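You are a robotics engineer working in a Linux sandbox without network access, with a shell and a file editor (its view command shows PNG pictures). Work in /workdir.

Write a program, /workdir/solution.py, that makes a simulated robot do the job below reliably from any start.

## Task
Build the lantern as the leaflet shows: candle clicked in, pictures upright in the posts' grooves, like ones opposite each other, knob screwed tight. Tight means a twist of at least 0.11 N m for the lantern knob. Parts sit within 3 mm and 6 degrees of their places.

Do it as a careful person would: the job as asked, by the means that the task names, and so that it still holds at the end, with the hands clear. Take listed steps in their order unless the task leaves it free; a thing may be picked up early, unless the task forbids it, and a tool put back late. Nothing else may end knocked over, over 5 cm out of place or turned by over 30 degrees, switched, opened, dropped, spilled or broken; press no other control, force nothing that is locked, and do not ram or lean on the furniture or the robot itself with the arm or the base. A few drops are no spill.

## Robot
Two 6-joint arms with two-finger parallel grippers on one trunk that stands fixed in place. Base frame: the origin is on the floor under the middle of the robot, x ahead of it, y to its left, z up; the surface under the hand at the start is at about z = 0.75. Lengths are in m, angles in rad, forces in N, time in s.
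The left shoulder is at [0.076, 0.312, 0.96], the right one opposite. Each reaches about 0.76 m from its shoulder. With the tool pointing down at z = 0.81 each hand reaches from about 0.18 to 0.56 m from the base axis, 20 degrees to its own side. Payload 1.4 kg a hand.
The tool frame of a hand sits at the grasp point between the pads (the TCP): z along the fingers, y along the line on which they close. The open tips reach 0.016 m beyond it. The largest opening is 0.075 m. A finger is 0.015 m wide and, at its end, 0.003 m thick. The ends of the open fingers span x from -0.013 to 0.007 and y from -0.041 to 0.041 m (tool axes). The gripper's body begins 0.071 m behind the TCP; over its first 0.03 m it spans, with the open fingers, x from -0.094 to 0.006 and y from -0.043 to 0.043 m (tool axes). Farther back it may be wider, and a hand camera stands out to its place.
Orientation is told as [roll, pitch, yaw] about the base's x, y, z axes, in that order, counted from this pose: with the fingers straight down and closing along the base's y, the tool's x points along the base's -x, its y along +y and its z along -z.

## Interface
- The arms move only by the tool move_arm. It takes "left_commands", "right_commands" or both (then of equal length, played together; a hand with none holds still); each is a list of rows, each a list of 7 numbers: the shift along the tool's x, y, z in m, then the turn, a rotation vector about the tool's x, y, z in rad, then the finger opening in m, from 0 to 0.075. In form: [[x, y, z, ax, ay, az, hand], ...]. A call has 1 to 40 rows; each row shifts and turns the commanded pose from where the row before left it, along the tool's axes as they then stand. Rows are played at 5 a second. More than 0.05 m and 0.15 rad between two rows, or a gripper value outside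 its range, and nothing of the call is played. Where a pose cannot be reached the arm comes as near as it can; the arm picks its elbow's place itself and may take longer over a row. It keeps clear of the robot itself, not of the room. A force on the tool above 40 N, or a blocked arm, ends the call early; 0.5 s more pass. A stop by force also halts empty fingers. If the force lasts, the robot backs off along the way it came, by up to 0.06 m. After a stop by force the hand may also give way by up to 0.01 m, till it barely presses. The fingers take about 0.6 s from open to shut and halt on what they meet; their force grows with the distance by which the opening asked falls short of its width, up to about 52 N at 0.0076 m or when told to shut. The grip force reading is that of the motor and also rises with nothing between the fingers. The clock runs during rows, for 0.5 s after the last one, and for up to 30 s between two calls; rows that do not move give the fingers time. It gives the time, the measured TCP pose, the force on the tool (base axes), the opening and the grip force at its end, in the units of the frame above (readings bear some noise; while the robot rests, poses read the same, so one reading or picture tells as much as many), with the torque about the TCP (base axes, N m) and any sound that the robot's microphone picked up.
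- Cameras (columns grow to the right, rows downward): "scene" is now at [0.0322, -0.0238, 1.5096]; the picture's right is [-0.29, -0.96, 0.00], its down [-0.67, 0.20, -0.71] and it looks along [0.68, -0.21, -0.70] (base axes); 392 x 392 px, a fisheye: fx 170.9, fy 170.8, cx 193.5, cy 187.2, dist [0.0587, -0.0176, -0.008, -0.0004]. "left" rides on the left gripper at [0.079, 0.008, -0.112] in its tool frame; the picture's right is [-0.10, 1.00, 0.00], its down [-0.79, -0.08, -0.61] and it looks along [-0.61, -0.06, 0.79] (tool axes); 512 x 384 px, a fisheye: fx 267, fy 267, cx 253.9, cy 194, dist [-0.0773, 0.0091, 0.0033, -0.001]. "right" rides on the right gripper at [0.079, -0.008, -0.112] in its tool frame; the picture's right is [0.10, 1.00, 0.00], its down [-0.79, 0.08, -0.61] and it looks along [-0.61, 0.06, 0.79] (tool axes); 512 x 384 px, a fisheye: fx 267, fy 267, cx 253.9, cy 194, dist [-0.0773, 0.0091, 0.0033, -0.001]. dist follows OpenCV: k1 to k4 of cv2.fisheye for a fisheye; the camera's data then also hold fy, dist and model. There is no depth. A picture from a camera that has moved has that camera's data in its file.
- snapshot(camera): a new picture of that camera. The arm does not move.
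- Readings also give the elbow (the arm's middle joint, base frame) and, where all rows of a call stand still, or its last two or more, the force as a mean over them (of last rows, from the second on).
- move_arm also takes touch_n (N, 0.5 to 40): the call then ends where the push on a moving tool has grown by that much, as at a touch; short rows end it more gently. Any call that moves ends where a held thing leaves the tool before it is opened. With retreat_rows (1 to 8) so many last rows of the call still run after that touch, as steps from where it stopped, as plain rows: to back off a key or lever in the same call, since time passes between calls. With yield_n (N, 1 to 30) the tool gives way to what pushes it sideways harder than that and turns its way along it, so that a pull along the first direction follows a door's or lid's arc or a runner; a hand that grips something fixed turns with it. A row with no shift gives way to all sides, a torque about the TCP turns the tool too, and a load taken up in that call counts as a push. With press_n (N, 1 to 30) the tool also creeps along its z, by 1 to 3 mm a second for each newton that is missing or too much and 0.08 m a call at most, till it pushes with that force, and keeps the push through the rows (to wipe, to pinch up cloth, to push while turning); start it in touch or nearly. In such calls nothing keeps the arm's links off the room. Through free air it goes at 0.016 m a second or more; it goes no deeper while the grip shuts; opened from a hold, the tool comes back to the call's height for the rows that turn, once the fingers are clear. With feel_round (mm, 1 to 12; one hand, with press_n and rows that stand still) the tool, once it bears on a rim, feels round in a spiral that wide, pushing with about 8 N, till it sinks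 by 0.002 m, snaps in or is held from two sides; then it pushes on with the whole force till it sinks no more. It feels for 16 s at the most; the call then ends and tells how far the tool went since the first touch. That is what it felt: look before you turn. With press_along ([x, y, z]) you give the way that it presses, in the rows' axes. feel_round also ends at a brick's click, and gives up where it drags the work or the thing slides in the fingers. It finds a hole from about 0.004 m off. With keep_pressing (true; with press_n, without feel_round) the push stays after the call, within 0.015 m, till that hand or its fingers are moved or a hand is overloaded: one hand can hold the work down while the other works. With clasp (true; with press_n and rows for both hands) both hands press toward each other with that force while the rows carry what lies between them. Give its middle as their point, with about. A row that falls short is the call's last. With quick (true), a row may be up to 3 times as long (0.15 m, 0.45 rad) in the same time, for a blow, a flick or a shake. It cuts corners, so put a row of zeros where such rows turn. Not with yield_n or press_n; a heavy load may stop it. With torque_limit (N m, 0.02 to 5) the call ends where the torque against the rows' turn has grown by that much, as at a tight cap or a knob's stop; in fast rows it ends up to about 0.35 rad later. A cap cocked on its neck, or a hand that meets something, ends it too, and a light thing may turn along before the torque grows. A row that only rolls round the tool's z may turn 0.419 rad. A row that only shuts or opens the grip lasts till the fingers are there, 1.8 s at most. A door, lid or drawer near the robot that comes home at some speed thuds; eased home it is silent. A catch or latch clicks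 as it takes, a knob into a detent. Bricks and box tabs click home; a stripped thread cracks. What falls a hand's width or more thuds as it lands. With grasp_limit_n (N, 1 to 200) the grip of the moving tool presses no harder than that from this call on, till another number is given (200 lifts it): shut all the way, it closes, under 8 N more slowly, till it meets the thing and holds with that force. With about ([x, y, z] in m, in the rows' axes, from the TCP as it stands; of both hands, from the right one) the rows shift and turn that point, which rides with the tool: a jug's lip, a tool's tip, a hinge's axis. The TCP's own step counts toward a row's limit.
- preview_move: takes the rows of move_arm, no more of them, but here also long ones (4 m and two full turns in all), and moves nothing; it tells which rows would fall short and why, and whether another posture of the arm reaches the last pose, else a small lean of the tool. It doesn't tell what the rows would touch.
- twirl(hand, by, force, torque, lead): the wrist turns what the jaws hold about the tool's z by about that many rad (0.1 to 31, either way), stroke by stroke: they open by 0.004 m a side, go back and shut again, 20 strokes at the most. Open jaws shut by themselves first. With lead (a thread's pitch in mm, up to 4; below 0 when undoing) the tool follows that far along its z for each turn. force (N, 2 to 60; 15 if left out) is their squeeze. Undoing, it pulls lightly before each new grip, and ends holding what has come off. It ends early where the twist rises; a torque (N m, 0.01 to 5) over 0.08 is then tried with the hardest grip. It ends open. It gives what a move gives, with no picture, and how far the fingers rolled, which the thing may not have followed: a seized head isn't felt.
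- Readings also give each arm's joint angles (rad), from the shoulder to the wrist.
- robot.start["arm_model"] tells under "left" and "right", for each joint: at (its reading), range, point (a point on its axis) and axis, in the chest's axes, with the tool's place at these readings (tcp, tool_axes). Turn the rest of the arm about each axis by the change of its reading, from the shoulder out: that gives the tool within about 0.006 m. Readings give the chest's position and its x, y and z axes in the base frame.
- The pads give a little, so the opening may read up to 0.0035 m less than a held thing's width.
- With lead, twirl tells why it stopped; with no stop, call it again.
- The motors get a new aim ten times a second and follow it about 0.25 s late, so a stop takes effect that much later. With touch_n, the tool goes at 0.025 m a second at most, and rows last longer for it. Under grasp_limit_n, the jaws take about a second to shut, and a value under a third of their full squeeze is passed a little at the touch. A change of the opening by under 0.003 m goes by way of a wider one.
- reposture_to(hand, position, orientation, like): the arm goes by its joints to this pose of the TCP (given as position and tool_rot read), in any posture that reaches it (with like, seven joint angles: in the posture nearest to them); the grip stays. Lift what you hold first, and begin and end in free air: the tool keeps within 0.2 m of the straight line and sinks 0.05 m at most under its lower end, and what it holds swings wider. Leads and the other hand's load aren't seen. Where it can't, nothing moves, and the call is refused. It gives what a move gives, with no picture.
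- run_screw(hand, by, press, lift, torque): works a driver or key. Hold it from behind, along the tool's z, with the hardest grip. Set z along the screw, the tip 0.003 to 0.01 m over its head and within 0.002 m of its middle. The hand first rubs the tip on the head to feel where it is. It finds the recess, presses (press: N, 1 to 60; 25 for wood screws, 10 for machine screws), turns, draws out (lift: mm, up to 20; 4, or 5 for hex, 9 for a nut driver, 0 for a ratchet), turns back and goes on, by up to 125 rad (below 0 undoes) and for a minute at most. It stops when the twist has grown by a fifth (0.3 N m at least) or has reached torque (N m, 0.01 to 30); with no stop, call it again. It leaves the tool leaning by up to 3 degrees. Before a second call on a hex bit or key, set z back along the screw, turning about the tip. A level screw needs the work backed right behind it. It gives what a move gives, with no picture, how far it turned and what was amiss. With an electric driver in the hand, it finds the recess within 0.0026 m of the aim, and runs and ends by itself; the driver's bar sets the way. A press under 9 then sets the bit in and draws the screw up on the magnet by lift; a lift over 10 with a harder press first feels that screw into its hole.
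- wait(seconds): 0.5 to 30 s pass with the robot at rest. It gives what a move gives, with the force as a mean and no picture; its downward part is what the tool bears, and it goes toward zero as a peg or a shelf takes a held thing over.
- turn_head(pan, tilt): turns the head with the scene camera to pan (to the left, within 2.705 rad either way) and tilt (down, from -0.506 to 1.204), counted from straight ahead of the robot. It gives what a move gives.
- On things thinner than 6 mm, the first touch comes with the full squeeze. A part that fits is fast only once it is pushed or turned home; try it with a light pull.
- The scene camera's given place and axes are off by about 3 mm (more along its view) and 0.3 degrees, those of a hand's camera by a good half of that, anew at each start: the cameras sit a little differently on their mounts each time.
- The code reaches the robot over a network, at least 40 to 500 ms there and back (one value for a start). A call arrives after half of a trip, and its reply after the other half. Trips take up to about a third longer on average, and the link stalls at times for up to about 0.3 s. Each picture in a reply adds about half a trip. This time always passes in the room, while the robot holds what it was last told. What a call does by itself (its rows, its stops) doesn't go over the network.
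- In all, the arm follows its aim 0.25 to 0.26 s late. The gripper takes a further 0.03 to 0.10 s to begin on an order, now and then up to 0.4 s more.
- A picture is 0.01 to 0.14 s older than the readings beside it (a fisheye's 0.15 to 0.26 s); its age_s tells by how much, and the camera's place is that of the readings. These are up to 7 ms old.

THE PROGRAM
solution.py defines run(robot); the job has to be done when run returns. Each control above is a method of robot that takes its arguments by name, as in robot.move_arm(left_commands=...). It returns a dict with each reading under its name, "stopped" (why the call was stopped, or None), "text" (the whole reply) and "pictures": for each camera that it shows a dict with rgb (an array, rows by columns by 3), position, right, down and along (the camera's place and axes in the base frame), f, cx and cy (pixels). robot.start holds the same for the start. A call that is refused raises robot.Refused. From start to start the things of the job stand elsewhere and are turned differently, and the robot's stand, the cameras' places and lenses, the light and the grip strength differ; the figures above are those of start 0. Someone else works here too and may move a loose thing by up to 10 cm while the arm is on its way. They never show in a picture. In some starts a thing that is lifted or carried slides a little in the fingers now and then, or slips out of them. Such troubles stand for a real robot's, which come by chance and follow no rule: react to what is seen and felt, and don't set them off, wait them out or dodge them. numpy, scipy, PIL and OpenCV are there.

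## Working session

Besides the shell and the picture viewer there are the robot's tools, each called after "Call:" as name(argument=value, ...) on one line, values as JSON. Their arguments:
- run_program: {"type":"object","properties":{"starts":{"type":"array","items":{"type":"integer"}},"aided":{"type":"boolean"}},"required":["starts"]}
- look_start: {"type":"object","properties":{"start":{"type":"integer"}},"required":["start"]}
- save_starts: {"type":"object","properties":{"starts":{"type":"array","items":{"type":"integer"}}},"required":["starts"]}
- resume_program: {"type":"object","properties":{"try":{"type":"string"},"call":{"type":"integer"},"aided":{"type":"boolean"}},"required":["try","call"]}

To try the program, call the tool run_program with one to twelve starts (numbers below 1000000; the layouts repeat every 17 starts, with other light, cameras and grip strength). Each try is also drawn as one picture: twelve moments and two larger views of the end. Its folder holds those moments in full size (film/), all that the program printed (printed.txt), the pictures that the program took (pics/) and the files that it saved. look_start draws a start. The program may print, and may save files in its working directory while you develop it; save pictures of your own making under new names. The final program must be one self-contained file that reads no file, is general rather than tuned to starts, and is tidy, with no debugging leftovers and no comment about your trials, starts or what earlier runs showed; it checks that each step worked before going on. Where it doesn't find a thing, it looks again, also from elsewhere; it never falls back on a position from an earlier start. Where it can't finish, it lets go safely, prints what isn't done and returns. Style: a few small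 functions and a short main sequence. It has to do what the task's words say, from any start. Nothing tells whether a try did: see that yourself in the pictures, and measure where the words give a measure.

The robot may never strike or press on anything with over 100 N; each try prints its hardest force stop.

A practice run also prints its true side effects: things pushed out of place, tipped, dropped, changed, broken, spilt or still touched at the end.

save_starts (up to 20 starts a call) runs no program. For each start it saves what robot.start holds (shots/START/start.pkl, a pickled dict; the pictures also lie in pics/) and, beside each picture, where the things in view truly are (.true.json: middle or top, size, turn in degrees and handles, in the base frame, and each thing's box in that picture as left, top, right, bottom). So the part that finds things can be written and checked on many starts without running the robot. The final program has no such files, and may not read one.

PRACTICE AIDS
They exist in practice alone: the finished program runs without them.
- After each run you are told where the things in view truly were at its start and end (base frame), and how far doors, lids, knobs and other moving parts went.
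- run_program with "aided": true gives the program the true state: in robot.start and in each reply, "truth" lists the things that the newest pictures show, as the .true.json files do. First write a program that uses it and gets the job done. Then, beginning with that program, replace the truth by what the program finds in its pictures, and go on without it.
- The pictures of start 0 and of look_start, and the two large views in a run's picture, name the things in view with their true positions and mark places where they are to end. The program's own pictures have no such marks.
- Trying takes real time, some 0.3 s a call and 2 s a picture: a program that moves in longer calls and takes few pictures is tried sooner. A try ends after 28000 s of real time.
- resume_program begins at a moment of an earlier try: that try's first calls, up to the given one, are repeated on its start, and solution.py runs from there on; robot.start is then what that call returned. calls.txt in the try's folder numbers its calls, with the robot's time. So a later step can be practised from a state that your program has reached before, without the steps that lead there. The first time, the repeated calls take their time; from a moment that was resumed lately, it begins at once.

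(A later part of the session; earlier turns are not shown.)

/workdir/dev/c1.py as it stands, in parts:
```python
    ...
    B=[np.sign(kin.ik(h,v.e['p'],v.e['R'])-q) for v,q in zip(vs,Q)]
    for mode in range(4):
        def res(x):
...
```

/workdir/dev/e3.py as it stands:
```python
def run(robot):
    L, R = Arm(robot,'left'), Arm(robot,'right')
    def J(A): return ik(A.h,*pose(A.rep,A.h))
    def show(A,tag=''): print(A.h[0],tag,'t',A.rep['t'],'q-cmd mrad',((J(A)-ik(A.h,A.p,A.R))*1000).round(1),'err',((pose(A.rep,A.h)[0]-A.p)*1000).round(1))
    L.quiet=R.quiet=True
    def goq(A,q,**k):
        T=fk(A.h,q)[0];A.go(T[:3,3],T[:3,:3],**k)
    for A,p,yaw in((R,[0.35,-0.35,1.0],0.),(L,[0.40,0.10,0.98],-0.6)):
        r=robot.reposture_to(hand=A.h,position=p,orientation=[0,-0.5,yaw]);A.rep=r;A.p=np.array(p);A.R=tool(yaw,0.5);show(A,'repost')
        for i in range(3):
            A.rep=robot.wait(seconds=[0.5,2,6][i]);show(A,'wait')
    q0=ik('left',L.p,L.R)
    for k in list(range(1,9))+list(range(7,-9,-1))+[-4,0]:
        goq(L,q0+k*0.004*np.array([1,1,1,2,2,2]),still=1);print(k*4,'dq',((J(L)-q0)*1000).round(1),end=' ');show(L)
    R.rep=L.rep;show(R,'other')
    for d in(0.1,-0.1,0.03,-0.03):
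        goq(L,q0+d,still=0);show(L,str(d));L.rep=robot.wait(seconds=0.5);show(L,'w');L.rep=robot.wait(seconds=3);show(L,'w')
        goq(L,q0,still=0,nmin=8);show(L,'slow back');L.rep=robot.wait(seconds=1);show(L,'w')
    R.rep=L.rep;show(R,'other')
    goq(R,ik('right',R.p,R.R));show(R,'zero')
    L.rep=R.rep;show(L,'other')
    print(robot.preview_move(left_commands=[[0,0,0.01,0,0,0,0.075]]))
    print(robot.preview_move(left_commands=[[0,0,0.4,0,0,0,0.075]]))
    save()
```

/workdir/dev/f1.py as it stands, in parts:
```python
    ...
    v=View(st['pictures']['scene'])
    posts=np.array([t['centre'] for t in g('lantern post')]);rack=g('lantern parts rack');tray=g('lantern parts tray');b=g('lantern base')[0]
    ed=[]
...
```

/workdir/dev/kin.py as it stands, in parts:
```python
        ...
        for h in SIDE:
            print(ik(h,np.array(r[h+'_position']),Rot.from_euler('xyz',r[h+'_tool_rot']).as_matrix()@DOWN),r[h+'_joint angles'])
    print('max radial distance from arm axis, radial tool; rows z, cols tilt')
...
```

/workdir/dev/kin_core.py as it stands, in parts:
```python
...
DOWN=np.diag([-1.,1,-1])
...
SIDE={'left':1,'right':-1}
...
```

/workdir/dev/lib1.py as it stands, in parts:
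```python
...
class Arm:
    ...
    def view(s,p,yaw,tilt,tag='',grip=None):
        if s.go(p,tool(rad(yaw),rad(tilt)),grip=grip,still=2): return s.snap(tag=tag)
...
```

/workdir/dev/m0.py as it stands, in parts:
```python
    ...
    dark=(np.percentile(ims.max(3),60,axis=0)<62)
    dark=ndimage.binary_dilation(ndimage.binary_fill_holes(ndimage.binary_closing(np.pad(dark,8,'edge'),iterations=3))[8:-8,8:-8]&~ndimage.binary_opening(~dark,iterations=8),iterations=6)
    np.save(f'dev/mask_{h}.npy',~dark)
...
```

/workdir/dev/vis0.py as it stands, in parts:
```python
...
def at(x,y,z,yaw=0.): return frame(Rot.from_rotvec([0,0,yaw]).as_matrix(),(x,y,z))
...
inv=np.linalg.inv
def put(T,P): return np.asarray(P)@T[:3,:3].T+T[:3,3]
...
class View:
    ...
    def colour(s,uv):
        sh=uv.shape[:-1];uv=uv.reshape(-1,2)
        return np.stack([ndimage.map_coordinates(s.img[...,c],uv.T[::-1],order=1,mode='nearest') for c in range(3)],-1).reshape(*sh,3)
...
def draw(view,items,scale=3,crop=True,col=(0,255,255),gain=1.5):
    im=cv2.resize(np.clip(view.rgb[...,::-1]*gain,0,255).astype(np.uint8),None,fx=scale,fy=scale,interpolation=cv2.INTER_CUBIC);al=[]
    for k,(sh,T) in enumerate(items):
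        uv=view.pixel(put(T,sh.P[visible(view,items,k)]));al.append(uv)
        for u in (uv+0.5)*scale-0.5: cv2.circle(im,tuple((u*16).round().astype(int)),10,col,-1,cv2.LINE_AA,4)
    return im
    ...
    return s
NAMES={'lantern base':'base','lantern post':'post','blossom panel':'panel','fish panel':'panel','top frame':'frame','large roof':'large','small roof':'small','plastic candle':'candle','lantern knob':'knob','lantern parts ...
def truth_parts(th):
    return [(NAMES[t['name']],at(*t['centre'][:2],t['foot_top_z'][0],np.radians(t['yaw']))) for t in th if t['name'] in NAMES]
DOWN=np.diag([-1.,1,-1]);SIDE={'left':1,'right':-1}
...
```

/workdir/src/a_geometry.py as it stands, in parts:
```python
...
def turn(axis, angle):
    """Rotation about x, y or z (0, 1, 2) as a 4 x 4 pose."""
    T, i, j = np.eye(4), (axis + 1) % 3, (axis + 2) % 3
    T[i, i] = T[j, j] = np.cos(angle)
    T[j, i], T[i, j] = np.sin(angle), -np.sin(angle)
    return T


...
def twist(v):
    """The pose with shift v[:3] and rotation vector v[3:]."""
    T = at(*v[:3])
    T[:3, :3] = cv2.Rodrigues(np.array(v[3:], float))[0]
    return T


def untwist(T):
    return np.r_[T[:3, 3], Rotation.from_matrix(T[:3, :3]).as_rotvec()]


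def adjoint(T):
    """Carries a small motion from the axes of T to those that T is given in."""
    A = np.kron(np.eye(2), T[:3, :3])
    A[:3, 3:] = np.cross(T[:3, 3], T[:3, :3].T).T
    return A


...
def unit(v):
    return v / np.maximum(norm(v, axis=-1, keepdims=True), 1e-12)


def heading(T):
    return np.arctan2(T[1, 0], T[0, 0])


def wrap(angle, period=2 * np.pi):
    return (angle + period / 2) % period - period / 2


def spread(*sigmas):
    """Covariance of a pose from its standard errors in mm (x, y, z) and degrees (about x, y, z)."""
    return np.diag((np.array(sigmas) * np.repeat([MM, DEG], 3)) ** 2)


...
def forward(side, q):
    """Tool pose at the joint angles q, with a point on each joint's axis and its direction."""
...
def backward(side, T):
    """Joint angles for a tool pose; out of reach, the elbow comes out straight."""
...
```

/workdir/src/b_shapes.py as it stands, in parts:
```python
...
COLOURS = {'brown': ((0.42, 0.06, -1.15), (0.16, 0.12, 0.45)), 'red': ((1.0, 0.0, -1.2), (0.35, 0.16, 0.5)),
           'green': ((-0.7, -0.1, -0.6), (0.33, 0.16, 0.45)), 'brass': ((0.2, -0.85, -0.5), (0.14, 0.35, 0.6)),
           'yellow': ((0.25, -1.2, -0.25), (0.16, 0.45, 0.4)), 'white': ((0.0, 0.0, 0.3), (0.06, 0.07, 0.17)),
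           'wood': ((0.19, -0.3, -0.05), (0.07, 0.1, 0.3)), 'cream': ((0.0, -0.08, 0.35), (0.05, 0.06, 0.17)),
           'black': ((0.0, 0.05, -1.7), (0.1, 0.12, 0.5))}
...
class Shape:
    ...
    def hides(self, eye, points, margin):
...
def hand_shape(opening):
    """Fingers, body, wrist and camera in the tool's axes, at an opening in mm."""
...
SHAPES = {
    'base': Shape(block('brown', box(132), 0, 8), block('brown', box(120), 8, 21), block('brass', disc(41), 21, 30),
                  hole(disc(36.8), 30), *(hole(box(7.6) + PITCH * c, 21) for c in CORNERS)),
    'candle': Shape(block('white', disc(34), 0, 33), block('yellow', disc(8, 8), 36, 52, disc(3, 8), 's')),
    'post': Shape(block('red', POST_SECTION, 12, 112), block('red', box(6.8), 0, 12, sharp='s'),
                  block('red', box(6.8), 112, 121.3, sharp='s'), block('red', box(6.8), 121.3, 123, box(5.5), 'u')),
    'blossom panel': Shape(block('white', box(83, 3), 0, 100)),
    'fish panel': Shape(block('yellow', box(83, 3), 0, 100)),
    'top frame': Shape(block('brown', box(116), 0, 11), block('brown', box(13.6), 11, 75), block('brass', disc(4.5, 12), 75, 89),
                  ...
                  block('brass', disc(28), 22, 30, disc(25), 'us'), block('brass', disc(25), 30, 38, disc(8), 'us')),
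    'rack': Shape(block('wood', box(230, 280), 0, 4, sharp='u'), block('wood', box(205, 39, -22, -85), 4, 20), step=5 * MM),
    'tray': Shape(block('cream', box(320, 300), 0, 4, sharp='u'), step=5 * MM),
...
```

```bash
cd /workdir; (cd dev; sed -i 's/for mode in range(4)/for mode in (2,3)/' c1.py); python3 dev/c1.py; sed -i "s/block('wood', box(230, 280), 0, 4/block('wood', box(280, 230), 0, 4/" src/b_shapes.py
cat > src/c_view.py <<'E'


# ---------------------------------------------------------------- pictures

def lookup(image, uv):
    flat = uv.reshape(len(uv), -1, 2).astype(np.float32)
    values = cv2.remap(image, flat, None, cv2.INTER_LINEAR, borderMode=cv2.BORDER_REPLICATE)
    return values.reshape(uv.shape[:-1] + image.shape[2:])


def picture_pose(picture):
    U, _, V = np.linalg.svd(np.c_[picture['right'], picture['down'], picture['along']])
    T = at(*picture['position'])
    T[:3, :3] = U @ V
    return T


def project(picture, points):
    """Pixels of points given in the axes of a fisheye camera."""
    radius = np.maximum(np.hypot(points[..., 0], points[..., 1]), 1e-9)
    angle = np.minimum(np.arctan2(radius, points[..., 2]), 1.5)
    bent = angle * np.polyval(np.r_[picture['dist'][::-1], 1], angle ** 2)
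    return points[..., :2] * (bent / radius)[..., None] * [picture['f'], picture['fy']] + [picture['cx'], picture['cy']]


def usable(picture, uv):
    """Which pixels show the room, rather than the lens's rim or the gripper's own body."""
    height, width = picture['rgb'].shape[:2]
    u, v = np.moveaxis(uv, -1, 0)
    inside = (u > 3) & (u < width - 4) & (v > 3) & (v < height - 4) & (np.hypot(u - picture['cx'], v - picture['cy']) < 260)
    return inside & ((width == height) | (v < 260) | (u < 90) | (u > 425))


def table_grid(z=TABLE, step=5 * MM):
    return np.stack(np.meshgrid(np.arange(0.15, 0.8, step), np.arange(-0.7, 0.6, step), [z], indexing='ij'), -1)[:, :, 0]


def table_colour(picture):
    """The colour in which this camera shows the grey table."""
    uv = project(picture, put(inv(picture_pose(picture)), table_grid()[30:100].reshape(-1, 3)))
    colours = lookup(cv2.blur(picture['rgb'].astype(np.float32), (3, 3)), uv[usable(picture, uv)]) + 1
    colours = colours[colours[:, 1] > 0.6 * np.median(colours[:, 1])]
    tints, tint = np.log(colours / colours[:, 1:2]), np.array([0.07, 0, -0.1])
    for width in (0.15, 0.1, 0.06, 0.06):
        alike = np.abs(tints - tint).max(1) < width
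        tint = np.median(tints[alike], axis=0)
    return np.median(colours[alike], axis=0).astype(np.float32)


class View:
    """A picture made ready for matching: its logarithm and how like each colour its pixels are."""

    def __init__(self, picture, camera):
        self.picture, self.camera, self.blurred = picture, camera, {}
        self.image = cv2.GaussianBlur(picture['rgb'].astype(np.float32), (0, 0), 0.6) / camera.grey
        self.log = np.log(self.image + 0.04)
        red, green, blue = np.moveaxis(self.log, -1, 0)
        tone = np.dstack([red - green, blue - green, green])
        self.likeness = np.float32([np.exp(-0.25 * (((tone - mean) / sd) ** 2).sum(2)) for mean, sd in COLOURS.values()])

    def match(self, edges, uv, blur):
        """Per edge point at the pixels uv: is there an edge, with the thing's colour on its inner side?"""
        if blur not in self.blurred:
            stack = self.likeness.reshape(-1, self.log.shape[1])
            self.blurred[blur] = [cv2.GaussianBlur(m, (0, 0), 0.6 * blur) for m in (self.log, stack)]
        log, likeness = self.blurred[blur]
        outer, inner = uv + blur * edges['normal'], uv - blur * edges['normal']
        step = norm(lookup(log, outer) - lookup(log, inner), axis=-1)
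        page = np.outer(edges['colour'], [0, len(log)])
        contrast = lookup(likeness, inner + page) - lookup(likeness, outer + page)
        return step / (step + 0.2) + contrast * edges['outline']

    def search(self, edges, cov):
        """The change of state, among those that cov allows, that lays the edges best on the picture."""
        edges = {key: value[::1 + len(value) // 200] for key, value in edges.items()}
        values, vectors = np.linalg.eigh(cov)
        root = vectors * np.sqrt(values.clip(0))
        motion = (edges['rates'] @ root).reshape(-1, len(cov))
        _, sizes, modes = np.linalg.svd(motion / np.sqrt(len(edges['uv'])), full_matrices=False)
        sizes, modes = sizes[:12], modes[:12]
        tries = np.r_[np.zeros((1, len(sizes))), 1.3 * RNG.normal(size=(1200 if sizes[0] > 3 else 200, len(sizes)))]
        for blur in [b for b in (8, 5, 3, 2) if b < sizes[0] / 2] + [1.4, 1, 1]:
            uv = edges['uv'] + (tries @ modes @ motion.T).reshape(len(tries), -1, 2)
            score = self.match(edges, uv, blur).mean(1) - 0.004 * (tries ** 2).sum(1)
            best = tries[np.argsort(-score)[:20]]
            jitter = RNG.normal(size=(280, len(sizes))) / np.hypot(2, 2 * sizes / blur)
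            tries = np.r_[best, np.repeat(best, 14, axis=0) + jitter]
        return root @ modes.T @ best[0]

    def offsets(self, edges, reach):
        """How far along its normal each edge point is from an edge in the picture, and how plain that is."""
        steps, normal = np.arange(-reach - 1, reach + 1.1, 0.5), edges['normal'][:, None]
        line = edges['uv'][:, None] + steps[:, None] * normal
        profile = np.mean([lookup(self.image, line + k * normal[..., ::-1] * [1, -1]) for k in (-1, 0, 1)], axis=0)
        slope = norm(profile[:, 2:] - profile[:, :-2], axis=2)
        before, here, after = slope[:, :-2], slope[:, 1:-1], slope[:, 2:]
        plain = here / (here + 0.15 * profile[:, 2:-2].mean(2) + 0.025) * ((here > before) & (here >= after))
        pick = np.arange(len(line)), (plain * np.exp(-(steps[2:-2] / reach) ** 2)).argmax(1)
        fraction = 0.25 * (before - after) / np.minimum(before - 2 * here + after, -1e-6)
        return (steps[2:-2] + fraction.clip(-0.5, 0.5))[pick], plain[pick]
E
cat > src/d_world.py <<'E'


# ---------------------------------------------------------------- the filter

class Node:
    """A thing with a pose in its parent's axes. Its entries in the filter are small changes of that pose."""
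    size = 6

    def __init__(self, world, name, parent=None):
        self.world, self.name, self.parent, self.local = world, name, parent, np.eye(4)
        self.shape, self.known, self.errors = SHAPES.get(name), False, np.zeros(self.size - 6)
        self.slot = np.arange(self.size) + len(world.cov)
        world.cov = np.pad(world.cov, (0, self.size))
        world.nodes.append(self)

    @property
    def pose(self):
        return self.local if self.parent is None else self.parent.pose @ self.local

    def rates(self):
        """How the pose moves, in the base frame, with each entry of the filter."""
        J = np.zeros((6, len(self.world.cov))) if self.parent is None else self.parent.rates()
        J[:, self.slot[:6]] += adjoint(self.pose)
        return J

    def set(self, parent, local, cov):
        self.parent, self.local, self.known = parent, local, True
        self.world.cov[self.slot[:6]] = self.world.cov[:, self.slot[:6]] = 0
        self.loosen(cov)

    def loosen(self, cov):
        self.world.cov[np.ix_(self.slot[:6], self.slot[:6])] += cov

    def family(self):
        return [self] + [m for n in self.world.nodes if n.parent is self and n.known for m in n.family()]


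class World:
    def __init__(self):
        self.nodes, self.cov = [], np.zeros((0, 0))

    def things(self):
        return [n for n in self.nodes if n.known and n.shape]

    def state(self):
        return [(n.local, n.errors) for n in self.nodes]

    def move_to(self, state, change):
        for n, (local, errors) in zip(self.nodes, state):
            n.local, n.errors = local @ twist(change[n.slot[:6]]), errors + change[n.slot[6:]]

    def hidden(self, camera, points, things):
        """Which points (base frame) the things hide from the camera."""
        hidden, eye = np.zeros(len(points), bool), camera.pose[:3, 3]
        rays = unit(points - eye)
        for thing in things:
            T = inv(thing.pose)
            middle = put(thing.pose, thing.shape.middle) - eye
            near = ~hidden & (norm(np.cross(rays, middle), axis=1) < thing.shape.radius)
            margin = 2 * MM if thing.name in SIDE else -0.2 * MM
            hidden[near] = thing.shape.hides(put(T, eye), put(T, points[near]), margin)
        return hidden

    def edges(self, view, node):
        """The node's edge points that show in the view, and how their pixels move with the filter's entries."""
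        shape, camera = node.shape, view.camera
        T = inv(camera.pose) @ node.pose
        sight = inv(T)[:3, 3] - shape.points
        front1, front2 = (sight * shape.face1).sum(1) > 0, (sight * shape.face2).sum(1) > 0
        shows = shape.sharp & ((front1 != front2) | (front1 & shape.crease))
        i = np.flatnonzero(shows & usable(view.picture, project(view.picture, put(T, shape.points))))
        i = i[~self.hidden(camera, put(node.pose, shape.points[i]), self.things())]
        points = shape.points[i]
        uv = project(view.picture, put(T, points))
        slopes = np.stack([project(view.picture, put(T, points + 1e-5 * e)) - uv for e in np.eye(3)], -1) / 1e-5
        normal = unit(np.einsum('nij,nj->ni', slopes, shape.along[i]))[:, ::-1] * [1, -1]
        outward = np.einsum('ni,nij,nj->n', normal, slopes, shape.face1[i] + shape.face2[i])
        rates = np.concatenate([slopes, np.cross(points[:, None], slopes)], -1)
        return dict(uv=uv, normal=normal * np.where(outward < 0, -1, 1)[:, None], colour=shape.colour[i],
                    outline=(front1 != front2)[i],
                    rates=rates @ adjoint(inv(node.pose)) @ (node.rates() - camera.rates()))

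    def fit(self, view, nodes, needed=np.inf):
        """Fits the nodes to the view and tells how well they match; a match of at least needed is kept."""
        def all_edges():
            parts = [self.edges(view, node) for node in nodes]
            return {key: np.concatenate([p[key] for p in parts]) for key in parts[0]}

        state, edges = self.state(), all_edges()
        if len(edges['uv']) < 20:
            return None
        change, score = view.search(edges, self.cov), 0
        for reach in (3, 2, 2, None):
            self.move_to(state, change)
            edges = all_edges()
            if len(edges['uv']) < 20:
                break
            if reach is None:
                score = view.match(edges, edges['uv'][None], 1).mean()
                break
            offsets, plain = view.offsets(edges, reach)
            weights = plain ** 2 / (1 + (4 * offsets / reach) ** 2)
            weights *= 4 / (1 + weights.sum() / 40)
            A = np.einsum('ni,nij->nj', edges['normal'], edges['rates'])
            cov = self.cov @ inv(np.eye(len(self.cov)) + (A.T * weights) @ A @ self.cov)
            change = cov @ (A.T * weights) @ (offsets + A @ change)
        if score >= needed:
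            self.cov = (cov + cov.T) / 2
        else:
            self.move_to(state, 0 * change)
        return score

    def spots(self, view, node, count):
        """Places on the table where the view shows a patch of the node's colour and size."""
        grid = table_grid(TABLE + node.shape.middle[2] * (node.name != 'rack'))
        uv = project(view.picture, put(inv(view.camera.pose), grid))
        others = [t for t in self.things() if t not in node.family() and t.name not in ('rack', 'tray')]
        taken = self.hidden(view.camera, grid.reshape(-1, 3) * [1, 1, 0] + [0, 0, TABLE], others).reshape(uv.shape[:2])
        likeness = lookup(view.likeness[node.shape.colour[0]], uv) * usable(view.picture, uv) * ~taken
        size = node.shape.radius / (5 * MM)
        patch = ndimage.gaussian_filter(likeness, 0.4 * size) - ndimage.gaussian_filter(likeness, 0.9 * size)
        peaks = patch == ndimage.maximum_filter(patch, int(size) * 2 + 1)
        return grid[peaks][np.argsort(-patch[peaks])[:count], :2]
E
```

```text
[0.2632 0.2741 0.2585 1.3237 1.5226 0.5811]
right 2 rms [0.64 0.63 0.77 0.18 0.28 0.23] off [-0.05 -1.17  0.85  3.79  0.11 -1.99] mount [-0.5  1.1  1.   1.4 -3.2 -0.1] g [-0.    0.17 -0.27  2.16  1.52 -0.03] b [-0. -0.  0. -0.  0. -0.] [15.9  0.3 -3.7]
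right 3 rms [0.41 0.66 0.46 0.19 0.19 0.15] off [-0.06 -1.29  0.71  3.73  0.09 -2.04] mount [-0.9  1.1  0.2  1.4 -2.5 -0.1] g [ 0.    0.18 -0.22  1.45  1.53 -0.01] b [-0.12 -0.12 -0.01 -0.13 -0.09 -0.14] [15.4  0.2 -4.7]
[0.2009 0.2022 0.2011 0.8991 0.8992 0.7011]
left 2 rms [0.77 0.6  0.51 0.26 0.36 0.2 ] off [ 0.6  -0.01  3.35  1.02  2.4   1.06] mount [ 2.3  1.2 -2.5 -4.6 -2.9 -0.1] g [ 0.    0.   -1.04  0.85  0.87 -0.12] b [-0. -0.  0.  0. -0. -0.] [ 6.6 -1.3  1.3]
left 3 rms [0.77 0.6  0.51 0.26 0.36 0.2 ] off [ 0.6  -0.01  3.32  1.01  2.38  1.05] mount [ 2.3  1.2 -2.5 -4.6 -2.9 -0.1] g [-0.    0.   -1.04  0.85  0.87 -0.12] b [-0.01  0.    0.03 -0.01 -0.02 -0.01] [ 6.6 -1.3  1.3]
```

```bash
cd /workdir; cat > src/e_arm.py <<'E'


# ---------------------------------------------------------------- the arms

BAND = np.array([7, 18, 14, 12, 12, 12]) * 1e-3      # friction holds a joint this far from its aim (rad)
STIFFNESS = np.array([80, 80, 80, 10, 10, 10.0])     # N m per rad
SLACK = spread(0.7, 0.7, 0.7, 0.25, 0.25, 0.25)


class Arm(Node):
    """An arm's true tool pose: its readings, with joint offsets, sag and a shift that the filter learns."""
    size = 21

    def __init__(self, world, robot, name):
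        super().__init__(world, name)
        self.robot, self.side, self.q = robot, SIDE[name], np.zeros(6)
        self.set(None, np.eye(4), SLACK)
        self.errors[6:12] = 0, 0.001, 0.001, 0.012, 0.012, 0
        sigmas = np.r_[np.array([0.7, 1, 1.5, 2.5, 2.5, 2.5]) * DEG, 0, 0.002, 0.003, 0.006, 0.006, 0.003, 0.01, 0.004, 0.005]
        world.cov[self.slot[6:], self.slot[6:]] = sigmas ** 2
        self.camera = Node(world, name + ' camera')
        mount = at(0.079, 0.0077 * self.side, -0.1122, (90 + 5.6 * self.side) * DEG) @ turn(0, -37.73 * DEG)
        self.camera.set(self, mount, spread(1.2, 1.2, 1.2, 0.2, 0.2, 0.2))
        picture = robot.start['pictures'][name]
        self.camera.grey = table_colour(picture)
        self.read(robot.start)
        self.camera_to_tool = inv(picture_pose(picture)) @ forward(self.side, self.q)[0]
        self.aim, self.centre, self.band, self.grip = self.q.copy(), np.zeros(6), BAND.copy(), OPEN

    def load(self, q):
        """The torque of the arm's own weight on each joint."""
        T, points, axes = forward(self.side, q)
        centres = np.array([points[1:3].mean(0), points[2:4].mean(0), points[3], points[4], put(T, [-0.03, 0, -0.1])])
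        weights = np.outer([1.2, 1.0, 0.4, 0.4, 0.8], [0, 0, -9.8])
        return np.array([np.cross(centres - points[j], weights)[np.clip(j - 1, 0, 4):].sum(0) @ axes[j] for j in range(6)])

    def truly(self, q, load):
        T, points, axes = forward(self.side, q + self.errors[:6] + self.errors[6:12] * load)
        return at(*self.errors[12:]) @ T @ self.local, np.c_[np.cross(points, axes), axes].T

    @property
    def pose(self):
        return self.truly(self.q, self.weight)[0]

    def rates(self):
        J, screws = super().rates(), self.truly(self.q, self.weight)[1]
        J[:, self.slot[6:]] = np.c_[screws, screws * self.weight, np.eye(6)[:, :3]]
        return J

    def joints_for(self, T):
        """The joint readings at which the tool truly has the pose T."""
        q = backward(self.side, at(*-self.errors[12:]) @ T @ inv(self.local))
        return q - self.errors[:6] - self.errors[6:12] * self.load(q)

    def note(self, reading):
        """Takes a new tool pose from the readings. The play in the joints changes as they move."""
        q = backward(self.side, reading)
        kept, slot = np.exp(-np.abs(q - self.q).max() / 0.15), self.slot[:6]
        self.world.cov[slot] *= kept
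        self.world.cov[:, slot] *= kept
        self.loosen((1 - kept ** 2) * SLACK)
        self.local, self.q, self.weight = twist(kept * untwist(self.local)), q, self.load(q)

    def read(self, reply):
        T = at(*reply[self.name + '_position'])
        T[:3, :3] = Rotation.from_euler('xyz', reply[self.name + '_tool_rot']).as_matrix()
        self.note(T @ DOWN)
        self.opening = reply[self.name + '_opening']
        self.shape = hand_shape(round(self.opening / MM))
E
cat > dev/core.py <<'E'
import pickle,glob,time,sys
for _f in sorted(glob.glob('/workdir/src/[a-z]_*.py')): exec(compile(open(_f).read(),_f,'exec'))
exec(compile(open('/workdir/dev/draw.py').read(),'draw.py','exec'))
E
cat > dev/draw.py <<'E'
np.set_printoptions(precision=4,suppress=True,linewidth=200)
NAMES={'lantern base':'base','lantern post':'post','plastic candle':'candle','lantern knob':'knob','lantern parts rack':'rack','lantern parts tray':'tray'}
def truths(th): return [(NAMES.get(t['name'],t['name']),np.r_[t['centre'][:2],t['foot_top_z'][0]],t.get('yaw',0)) for t in th]
def terr(node,th):
    c=[(norm(p-node.pose[:3,3]),p,y) for n,p,y in truths(th) if n==node.name]
    if not c: return None
    _,p,y=min(c,key=lambda t:t[0]);per={'candle':1e-6,'knob':1e-6,'post':360}.get(node.name,90)
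    return np.r_[(node.pose[:3,3]-p)/MM,wrap(heading(node.pose)/DEG-y,per)].round(1)
def overlay(world,view,nodes=None,scale=2):
    rgb=view.picture['rgb'];g=150/view.camera.grey.mean()
    im=cv2.resize(np.clip(rgb[...,::-1]*g,0,255).astype(np.uint8),None,fx=scale,fy=scale,interpolation=cv2.INTER_CUBIC)
    for n in nodes or [t for t in world.things() if t.name not in SIDE]:
        for u in (world.edges(view,n)['uv'][::2]+0.5)*scale-0.5: cv2.circle(im,tuple(int(a) for a in (u*16).round()),9,(255,255,0),-1,cv2.LINE_AA,4)
    return im if im.shape[0]==im.shape[1] else im[::-1,::-1].copy()
E
cat > dev/t1.py <<'E'
from core import *
class Fake: pass
def setup(s):
    L=[e for e in pickle.load(open(f'runs/007_start{s}/log.pkl','rb')) if e['kind']=='snap'];rb=Fake();rb.start=pickle.load(open(f'shots/{s}/start.pkl','rb'))
    w=World();arms={h:Arm(w,rb,h) for h in SIDE};head=Node(w,'scene');pic=L[0]['snap']['pictures']['scene']
    head.set(None,picture_pose(pic),spread(3,3,5,.3,.3,.3));head.grey=table_colour(pic)
    for a in arms.values(): a.read(L[0]['rep'])
    th=sum([e['snap']['truth'] for e in L],[])
    return w,arms,head,View(pic,head),L,th
def find(w,view,node,yaws,count,log=None):
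    out=[]
    for xy in w.spots(view,node,count):
        for yaw in yaws:
            wide=max(5,node.shape.radius/MM/7)
            node.set(None,at(*xy,TABLE,yaw),spread(wide,wide,2,.1,.1,8))
            out.append((w.fit(view,node.family()) or 0,node.local))
    out.sort(key=lambda t:-t[0]);node.set(None,out[0][1],spread(wide,wide,2,.1,.1,8));sc=w.fit(view,node.family(),0)
    others=[o[0] for o in out if norm(o[1][:3,3]-out[0][1][:3,3])>0.02]
    return sc,max(others+[0])
def detect(w,view,th):
    rack=Node(w,'rack');parts={}
    for i,k in enumerate(['blossom','fish','fish','blossom']):
        Node(w,'post').set(rack,at(-0.100+0.052*i,-0.085,0.008,[-90,90,0,180][i]*DEG),spread(.7,.7,.5,1,1,2))
        Node(w,k+' panel').set(rack,at(-0.102+0.052*i,0.04,0.006,np.pi/2),spread(1.5,.7,.5,2,.3,1))
    for name,yaws,count in[('rack',[0],2),('tray',[0],2),('large roof',np.arange(4)*np.pi/8,3),('small roof',np.arange(4)*np.pi/8,4),('base',np.arange(4)*np.pi/8,3),('top frame',np.arange(4)*np.pi/8,3),('knob',[0],8),('candle',[0],12)]:
        n=rack if name=='rack' else Node(w,name);t=time.time();parts[name]=n
        sc=find(w,view,n,yaws,count);print(f'  {name:11s} {sc[0]:.2f} next {sc[1]:.2f}',terr(n,th),f'{time.time()-t:.1f}s')
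    return parts
if __name__=='__main__':
    ims=[]
    for s in map(int,sys.argv[1:]):
        w,arms,head,view,L,th=setup(s);print(s,head.grey,[a.camera.grey for a in arms.values()])
        detect(w,view,th);ims.append(overlay(w,view,scale=3)[250:900,150:1100])
    cv2.imwrite('dev/a.png',np.vstack(ims[:2]))
E
python3 dev/t1.py 0 4 2>&1 | tail -30
```

```text
0 [136.4952 125.3429 111.6322] [array([130.4486, 120.2639, 109.6721], dtype=float32), array([141.1979, 127.3715, 112.5237], dtype=float32)]
  rack        0.73 next 0.42 [ 2.1  3.5 -0.1  0.6] 1.2s
  tray        0.59 next 0.49 [135.8 281.9  -0.8   1.3] 0.3s
  large roof  0.63 next 0.61 [-17.5 -95.1  -3.8  19.4] 1.1s
  small roof  0.62 next 0.66 [ 108.5 -247.6   -4.   -26.4] 1.2s
  base        0.85 next 0.83 [-104.7 -231.1   -0.2    4.8] 1.4s
  top frame   0.49 next 0.53 [122.9 240.5  -3.4  -9.9] 0.9s
  knob        0.82 next 0.69 [10.1 -3.  -3.8  0. ] 0.3s
  candle      0.69 next 0.66 [18.4  9.1  0.1 -0. ] 0.6s
4 [136.8722 128.147  115.5522] [array([65.1805, 62.2798, 55.9722], dtype=float32), array([128.5013, 118.0236, 104.8894], dtype=float32)]
  rack        0.73 next 0.40 [ 4.4  2.4 -0.3 -0.2] 0.7s
  tray        0.59 next 0.56 [376.7 324.8   0.3  13.5] 0.2s
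  large roof  0.56 next 0.54 [ -12.5 -401.    -3.8  -12.9] 0.8s
  small roof  1.02 next 0.67 [-3.9  8.6 -3.8  0.7] 0.7s
  base        0.87 next 0.46 [-6.8 12.3  0.  -0.5] 1.0s
  top frame   0.38 next 0.50 [ 62.2 190.6  -4.    4. ] 0.9s
  knob        0.94 next 0.77 [-6.7  9.8  0.   0. ] 0.4s
  candle      0.77 next 0.72 [  84.1 -223.3   -0.4    0. ] 0.7s
```

```bash
cd /workdir; cat > dev/t2.py <<'E'
from t1 import *
def classes(view,names):
    ims=[np.clip(view.image[...,::-1]*150,0,255).astype(np.uint8)]
    for n in names:
        im=cv2.cvtColor((view.likeness[list(COLOURS).index(n)]*255).astype(np.uint8),cv2.COLOR_GRAY2BGR);ims.append(im)
    return ims
w,arms,head,view,L,th=setup(0)
ims=[cv2.resize(i[110:280,50:340],None,fx=1.7,fy=1.7,interpolation=cv2.INTER_CUBIC) for i in classes(view,list(COLOURS)[:8])]
cv2.imwrite('dev/a.png',np.vstack([np.hstack(ims[i:i+3]) for i in(0,3,6)]))
E
python3 dev/t2.py
```

```text
(no output)
```

View /workdir/dev/a.png

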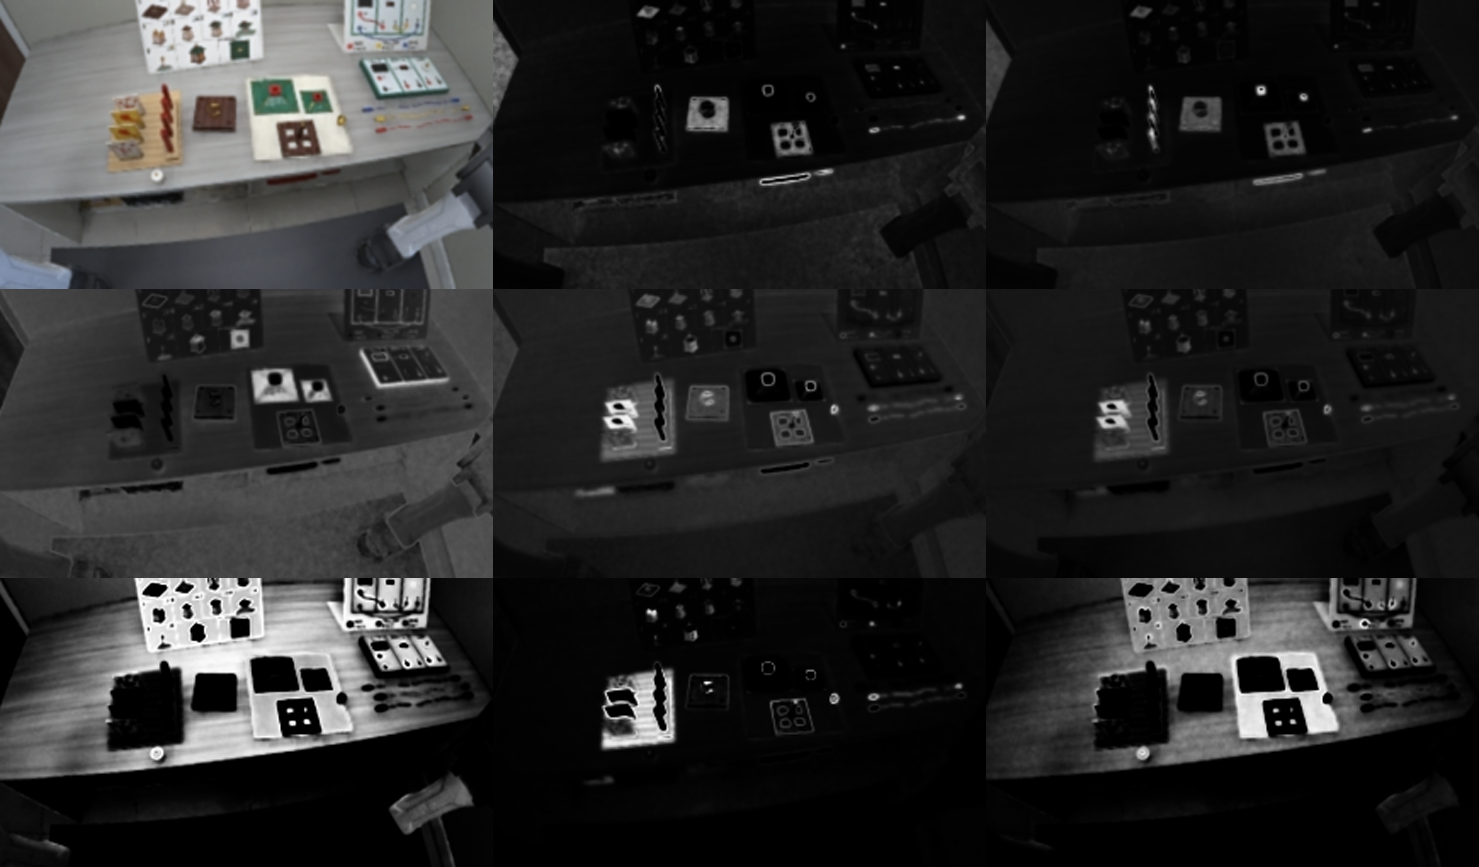

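```bash
cd /workdir; python3 - <<'E'
import re
s=open('src/b_shapes.py').read()
s=re.sub(r"    'tray': .*\n","",s)
s=s.replace(" 'cream': ((0.0, -0.08, 0.35), (0.05, 0.06, 0.17)),","")
s=s.replace("'green': ((-0.7, -0.1, -0.6), (0.33, 0.16, 0.45))","'green': ((-0.7, -0.1, -0.55), (0.25, 0.16, 0.4))")
open('src/b_shapes.py','w').write(s)
s=open('src/d_world.py').read().replace("t.name not in ('rack', 'tray')","t.name != 'rack'");open('src/d_world.py','w').write(s)
s=open('dev/t1.py').read().replace("('tray',[0],2),","").replace("at(*xy,TABLE,yaw)","at(*xy,TABLE+0.002,yaw)");open('dev/t1.py','w').write(s)
E
python3 dev/t1.py 0 4 2 5 7 9 10 15 2>&1 | tail -70
```

```text
0 [136.4952 125.3429 111.6322] [array([130.4486, 120.2639, 109.6721], dtype=float32), array([141.1979, 127.3715, 112.5237], dtype=float32)]
  rack        0.73 next 0.43 [1.8 3.3 1.8 0.3] 1.0s
  large roof  0.62 next 0.63 [  18.  -405.    -1.2   17. ] 1.0s
  small roof  0.95 next 0.79 [-9.8  8.3 -1.7 -0.7] 1.0s
  base        0.85 next 0.85 [-121.3 -225.2    2.1    3.1] 1.2s
  top frame   0.56 next 0.51 [107.2 236.2  -0.4   1.4] 1.2s
  knob        0.82 next 0.79 [-15.7   3.7  -2.    0. ] 0.4s
  candle      0.70 next 0.65 [-2.2  7.2  2.  -0. ] 0.9s
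4 [136.8722 128.147  115.5522] [array([65.1805, 62.2798, 55.9722], dtype=float32), array([128.5013, 118.0236, 104.8894], dtype=float32)]
  rack        0.72 next 0.44 [ 5.4  3.1  1.8 -0.1] 0.9s
  large roof  0.72 next 0.54 [  -6.7 -415.8   -1.9    0.1] 0.9s
  small roof  1.00 next 0.69 [-3.   8.  -1.8  0.8] 1.0s
  base        0.86 next 0.46 [-7.1 12.6  1.9 -1.3] 1.5s
  top frame   0.64 next 0.51 [104.1 192.4  -1.6  11.6] 1.5s
  knob        0.93 next 0.79 [-8.8  9.5  1.9  0. ] 0.5s
  candle      0.77 next 0.72 [  87.3 -222.5    1.9   -0. ] 0.9s
2 [150.4735 146.8788 135.5613] [array([125.7007, 114.4386, 101.4453], dtype=float32), array([142.0035, 136.806 , 127.2409], dtype=float32)]
  rack        0.74 next 0.46 [-3.1  2.6  1.6  0.2] 1.1s
  large roof  1.00 next 0.61 [ 4.7  5.  -1.9  0.1] 0.8s
  small roof  0.70 next 0.68 [238.7 190.6  -1.7   6.1] 0.8s
  base        0.82 next 0.76 [-3.2 11.1  2.6 -0.2] 0.9s
  top frame   0.84 next 0.43 [-2.1 13.1 -1.6  1.6] 0.9s
  knob        0.89 next 0.80 [ 0.3 10.6  1.8  0. ] 0.3s
  candle      0.73 next 0.57 [  -9.  -320.3    1.2   -0. ] 0.5s
5 [144.1727 131.691  117.1124] [array([139.4792, 135.7257, 124.949 ], dtype=float32), array([140.5018, 127.6609, 111.9263], dtype=float32)]
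  rack        0.77 next 0.39 [-4.1 -2.1  1.3  0.9] 0.8s
  large roof  0.96 next 0.66 [ 2.  -0.4 -1.6  0.2] 0.7s
  small roof  0.91 next 0.79 [-4.1 -6.5 -1.9 -0.9] 0.8s
  base        0.78 next 0.74 [-11.    0.9   2.7  -7.1] 1.0s
  top frame   0.82 next 0.36 [-9.2  0.2 -1.6  0.5] 0.9s
  knob        0.78 next 0.77 [ 65.9 376.1   1.6   0. ] 0.3s
  candle      0.80 next 0.67 [-136.9 -345.4   -4.6   -0. ] 0.6s
7 [130.3166 125.2331 112.6168] [array([121.0638, 116.7706, 105.8681], dtype=float32), array([128.6529, 119.7135, 105.6402], dtype=float32)]
  rack        0.73 next 0.30 [ 3.5 -0.3  1.6  0.3] 0.8s
  large roof  0.94 next 0.72 [ 2.7  5.3  2.4 -0.8] 0.8s
  small roof  0.92 next 0.70 [ 1.6  7.5 -1.6  0.1] 0.9s
  base        0.80 next 0.78 [-2.4  7.7  2.8  2.4] 1.1s
  top frame   0.83 next 0.41 [-2.3  9.6 -1.6 -0.2] 0.9s
  knob        0.76 next 0.71 [-15.5 349.5   1.8   0. ] 0.3s
  candle      0.78 next 0.63 [0.6 9.3 2.6 0. ] 0.6s
9 [116.9496 109.9601 101.0833] [array([128.2722, 125.0214, 117.5801], dtype=float32), array([131.6532, 123.6773, 110.8333], dtype=float32)]
  rack        0.74 next 0.39 [9.5 1.1 1.8 0.5] 0.8s
  large roof  1.05 next 0.62 [10.3  0.4 -1.7  0.1] 0.7s
  small roof  0.96 next 0.83 [ 5.9  3.8 -1.3 -0.3] 1.0s
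  base        0.83 next 0.73 [-2.9  6.2  2.7  0.5] 0.9s
  top frame   0.79 next 0.44 [-2.6  5.4  2.3  0.9] 0.9s
  knob        0.97 next 0.78 [ 0.7  5.3 -2.1  0. ] 0.3s
  candle      0.77 next 0.65 [ 247.9 -544.9    1.    -0. ] 0.6s
10 [119.8416 111.9549 100.0833] [array([147.1637, 139.4138, 129.9828], dtype=float32), array([128.5758, 121.8117, 110.9352], dtype=float32)]
  rack        0.71 next 0.36 [-1.2 -0.7  1.6  1.1] 0.7s
  large roof  0.60 next 0.55 [  26.1 -109.9   -2.2   13.5] 0.8s
  small roof  0.71 next 0.63 [  59.4 -253.2   -1.3   -4.8] 0.9s
  base        0.83 next 0.82 [-199.1 -210.     1.4   14.3] 0.8s
  top frame   0.50 next 0.40 [193.5 235.8  -1.9  -7.9] 0.9s
  knob        0.87 next 0.75 [-2.9  4.8  1.8  0. ] 0.3s
  candle      0.64 next 0.64 [ 232.9 -826.6    0.8   -0. ] 0.6s
15 [147.3355 133.7907 116.7133] [array([135.2821, 132.7812, 122.5491], dtype=float32), array([133.6124, 127.3815, 117.2049], dtype=float32)]
  rack        0.72 next 0.43 [6.3 1.3 1.5 0.7] 0.8s
  large roof  0.89 next 0.72 [11.3  4.5 -1.6  0.6] 0.8s
  small roof  0.90 next 0.80 [ 5.7  1.6 -1.8  0.6] 0.9s
  base        0.86 next 0.76 [-5.1  5.6  2.7  0.5] 1.5s
  top frame   0.80 next 0.32 [-0.6  5.  -1.7  0.3] 1.3s
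  knob        0.83 next 0.78 [-0.2  4.3  1.8 -0. ] 0.4s
  candle      0.67 next 0.67 [ 207.8 -841.    -3.7   -0. ] 0.9s
```

```bash
cd /workdir; cat > dev/t3.py <<'E'
from t1 import *
import collections
stat=collections.defaultdict(list);sc=collections.defaultdict(list);ims=[];keep={}
for s in (0,2,4,5,7,9,10,15):
    w,arms,head,view,L,th=setup(s);seen=set();nodes=[]
    for n,p,y in truths(th):
        if n in SHAPES and (n,tuple(p.round(2))) not in seen and not any(m.name==n and norm(m.pose[:3,3]-p)<0.01 for m in nodes):
            m=Node(w,n);m.set(None,at(*p,(y+90*(n=='rack'))*DEG),spread(2,2,1,*([2,.3] if 'panel' in n else [.3,.3]),1.5));nodes.append(m)
    order=sorted(nodes,key=lambda n:['base','large roof','top frame','small roof','post','fish panel','blossom panel','rack','knob','candle'].index(n.name))
    for e in L:
        t=time.time()
        if e['h']!='scene':
            a=arms[e['h']];a.read(e['rep']);view=View(e['snap']['pictures'][e['h']],a.camera)
        out=[]
        for n in order:
            r=w.fit(view,[n],0.4)
            if r is None: continue
            out.append(f'{n.name[:3]}{r:.2f}');sc[(e['h']=='scene',n.name)].append(r)
            ed=w.edges(view,n);k=ed['outline']
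            for c in set(ed['colour']):
                uv=(ed['uv']-(1.5 if e['h']=='scene' else 2.5)*ed['normal'])[k&(ed['colour']==c)]
                if len(uv)>5:
                    l=lookup(view.log,uv);stat[(e['h']=='scene',n.name,list(COLOURS)[c])].append(np.c_[l[:,0]-l[:,1],l[:,2]-l[:,1],l[:,1]])
        if s in(0,4):print(s,e['h'],*out,f'{time.time()-t:.1f}s')
        if e['h']!='scene' and s==4: ims.append(overlay(w,view,scale=1.5))
    if s in(0,4): print([ (a.errors[:6]/DEG).round(1) for a in arms.values()],[(a.errors[12:]/MM).round(1) for a in arms.values()],untwist(inv(picture_pose(L[0]['snap']['pictures']['scene']))@head.pose)*1000)
for k in sorted(stat):
    v=np.vstack(stat[k]);print(k,np.median(v,0).round(2),((np.percentile(v,84,axis=0)-np.percentile(v,16,axis=0))/2).round(2))
for k in sorted(sc): print(k,np.percentile(sc[k],[0,10,50,100]).round(2))
cv2.imwrite('dev/a.png',np.vstack([np.hstack(ims[:2]),np.hstack(ims[2:4])]))
E
python3 dev/t3.py
```

```text
0 scene bas0.84 lar1.10 top0.87 sma0.95 pos0.90 pos0.76 pos0.83 pos0.88 fis0.79 fis0.87 blo0.59 blo0.44 rac0.55 kno0.82 can0.62 0.7s
0 left bas0.77 lar0.96 top0.84 sma0.92 pos0.84 pos0.90 pos0.76 pos0.88 fis0.81 fis0.94 blo0.82 blo0.41 rac0.67 kno0.88 0.9s
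0 left bas0.79 lar0.96 top0.92 sma0.92 pos0.86 pos0.93 pos0.87 pos0.88 fis0.63 blo0.56 rac0.68 kno0.98 can0.79 0.7s
0 right bas0.74 lar0.93 top0.73 sma0.93 pos0.85 pos0.88 pos0.83 pos0.85 fis0.69 fis0.76 blo0.35 blo0.33 rac0.52 kno0.78 can0.52 0.9s
0 right bas0.77 lar0.99 pos0.89 pos0.87 pos0.85 fis0.61 fis0.65 blo0.38 rac0.57 can0.55 0.6s
[array([-0.4, -0.8, -0.6, -2.5, -0.5,  0.3]), array([-0.1, -0.9, -0.1,  0.4,  0. , -3.5])] [array([-11.3,  -0.5,   1.8]), array([2.2, 0.2, 0.1])] [ 3.9079  2.0292 -7.2776 -2.046   2.2904 -0.9762]
4 scene bas0.89 lar1.14 top0.96 sma1.00 pos0.95 pos0.81 pos0.90 pos0.87 fis0.83 fis0.84 blo0.58 blo0.52 rac0.51 kno0.93 can0.71 0.6s
4 left bas0.82 lar0.99 top0.88 sma0.96 pos0.93 pos0.89 pos0.92 pos0.94 fis0.84 fis0.98 blo0.53 blo0.36 rac0.72 kno1.05 can0.79 0.9s
4 left bas0.86 lar1.00 top0.92 sma0.95 pos0.83 pos0.91 pos0.90 pos0.93 fis0.58 fis0.82 blo0.76 blo0.66 rac0.72 kno1.09 can0.69 0.8s
4 right bas0.78 lar1.01 top0.77 sma1.00 pos0.92 pos0.87 pos0.82 pos0.90 fis0.75 fis0.90 blo0.59 blo0.37 rac0.57 kno0.90 can0.67 0.9s
4 right bas0.80 lar1.13 top1.02 pos0.91 pos0.87 pos0.86 fis0.71 fis0.79 blo0.42 rac0.61 kno0.86 can0.78 0.6s
[array([-0.1,  0.2, -0.6,  1.3,  0.3,  1.5]), array([ 0.1, -0.9, -0.6, -3. , -1. , -1.6])] [array([ 3.3, -1.1,  2. ]), array([-13.3,  -3. ,  -1.8])] [ 6.8381  1.8479 -8.5556  0.9093 -3.5515 -0.3605]
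(False, 'base', 'brass') [ 0.39 -0.87 -1.1 ] [0.09 0.26 0.26]
(False, 'base', 'brown') [ 0.35 -0.13 -1.16] [0.08 0.05 0.36]
(False, 'blossom panel', 'white') [ 0.12 -0.11 -0.17] [0.07 0.08 0.24]
(False, 'candle', 'white') [ 0.02 -0.06 -0.08] [0.03 0.05 0.44]
(False, 'candle', 'yellow') [ 0.23 -0.4  -0.08] [0.11 0.28 0.22]
(False, 'fish panel', 'yellow') [ 0.23 -0.64 -0.32] [0.07 0.29 0.2 ]
(False, 'knob', 'brass') [ 0.23 -0.82 -0.56] [0.04 0.22 0.24]
(False, 'large roof', 'green') [-0.46 -0.2  -0.42] [0.14 0.03 0.13]
(False, 'large roof', 'red') [ 0.98 -0.15 -1.09] [0.12 0.11 0.44]
(False, 'post', 'red') [ 0.85 -0.24 -1.33] [0.17 0.12 0.24]
(False, 'rack', 'wood') [ 0.16 -0.25 -0.1 ] [0.05 0.07 0.4 ]
(False, 'small roof', 'green') [-0.4  -0.21 -0.42] [0.2  0.06 0.1 ]
(False, 'small roof', 'red') [ 0.95 -0.16 -1.19] [0.14 0.08 0.31]
(False, 'top frame', 'brass') [ 0.18 -0.5  -0.4 ] [0.07 0.31 0.32]
(False, 'top frame', 'brown') [ 0.31 -0.15 -1.1 ] [0.09 0.08 0.37]
(True, 'base', 'brass') [ 0.3  -0.29 -0.82] [0.04 0.09 0.12]
(True, 'base', 'brown') [ 0.26 -0.08 -0.83] [0.06 0.04 0.13]
(True, 'blossom panel', 'white') [ 0.12 -0.12 -0.16] [0.04 0.05 0.14]
(True, 'candle', 'white') [ 0.01 -0.03  0.28] [0.02 0.02 0.26]
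(True, 'candle', 'yellow') [ 0.03 -0.05  0.28] [0.02 0.02 0.06]
(True, 'fish panel', 'yellow') [ 0.22 -0.64 -0.32] [0.05 0.17 0.12]
(True, 'knob', 'brass') [ 0.15 -0.45 -0.28] [0.04 0.13 0.23]
(True, 'large roof', 'green') [-0.38 -0.19 -0.3 ] [0.12 0.03 0.06]
(True, 'large roof', 'red') [ 0.73 -0.13 -0.88] [0.12 0.03 0.14]
(True, 'post', 'red') [ 0.68 -0.29 -1.  ] [0.19 0.11 0.29]
(True, 'rack', 'wood') [ 0.14 -0.2   0.01] [0.04 0.04 0.14]
(True, 'small roof', 'green') [-0.24 -0.21 -0.35] [0.15 0.04 0.13]
(True, 'small roof', 'red') [ 0.65 -0.21 -1.02] [0.16 0.04 0.15]
(True, 'top frame', 'brass') [ 0.25 -0.23 -0.71] [0.04 0.04 0.21]
(True, 'top frame', 'brown') [ 0.25 -0.13 -0.81] [0.06 0.06 0.23]
(False, 'base') [0.74 0.77 0.81 0.87]
(False, 'blossom panel') [0.33 0.36 0.47 0.82]
(False, 'candle') [0.44 0.5  0.6  0.89]
(False, 'fish panel') [0.   0.6  0.76 0.98]
(False, 'knob') [0.78 0.82 0.98 1.21]
(False, 'large roof') [0.91 0.93 1.   1.13]
(False, 'post') [0.72 0.83 0.89 1.  ]
(False, 'rack') [0.52 0.57 0.63 0.75]
(False, 'small roof') [0.88 0.9  0.96 1.02]
(False, 'top frame') [0.73 0.77 0.84 1.02]
(True, 'base') [0.8  0.8  0.83 0.89]
(True, 'blossom panel') [0.43 0.46 0.57 0.62]
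(True, 'candle') [0.36 0.41 0.61 0.78]
(True, 'fish panel') [0.79 0.81 0.84 0.89]
(True, 'knob') [0.68 0.73 0.86 0.97]
(True, 'large roof') [0.93 0.94 1.01 1.14]
(True, 'post') [0.76 0.8  0.87 0.95]
(True, 'rack') [0.49 0.5  0.54 0.58]
(True, 'small roof') [0.89 0.9  0.92 1.  ]
(True, 'top frame') [0.79 0.8  0.82 0.96]
```

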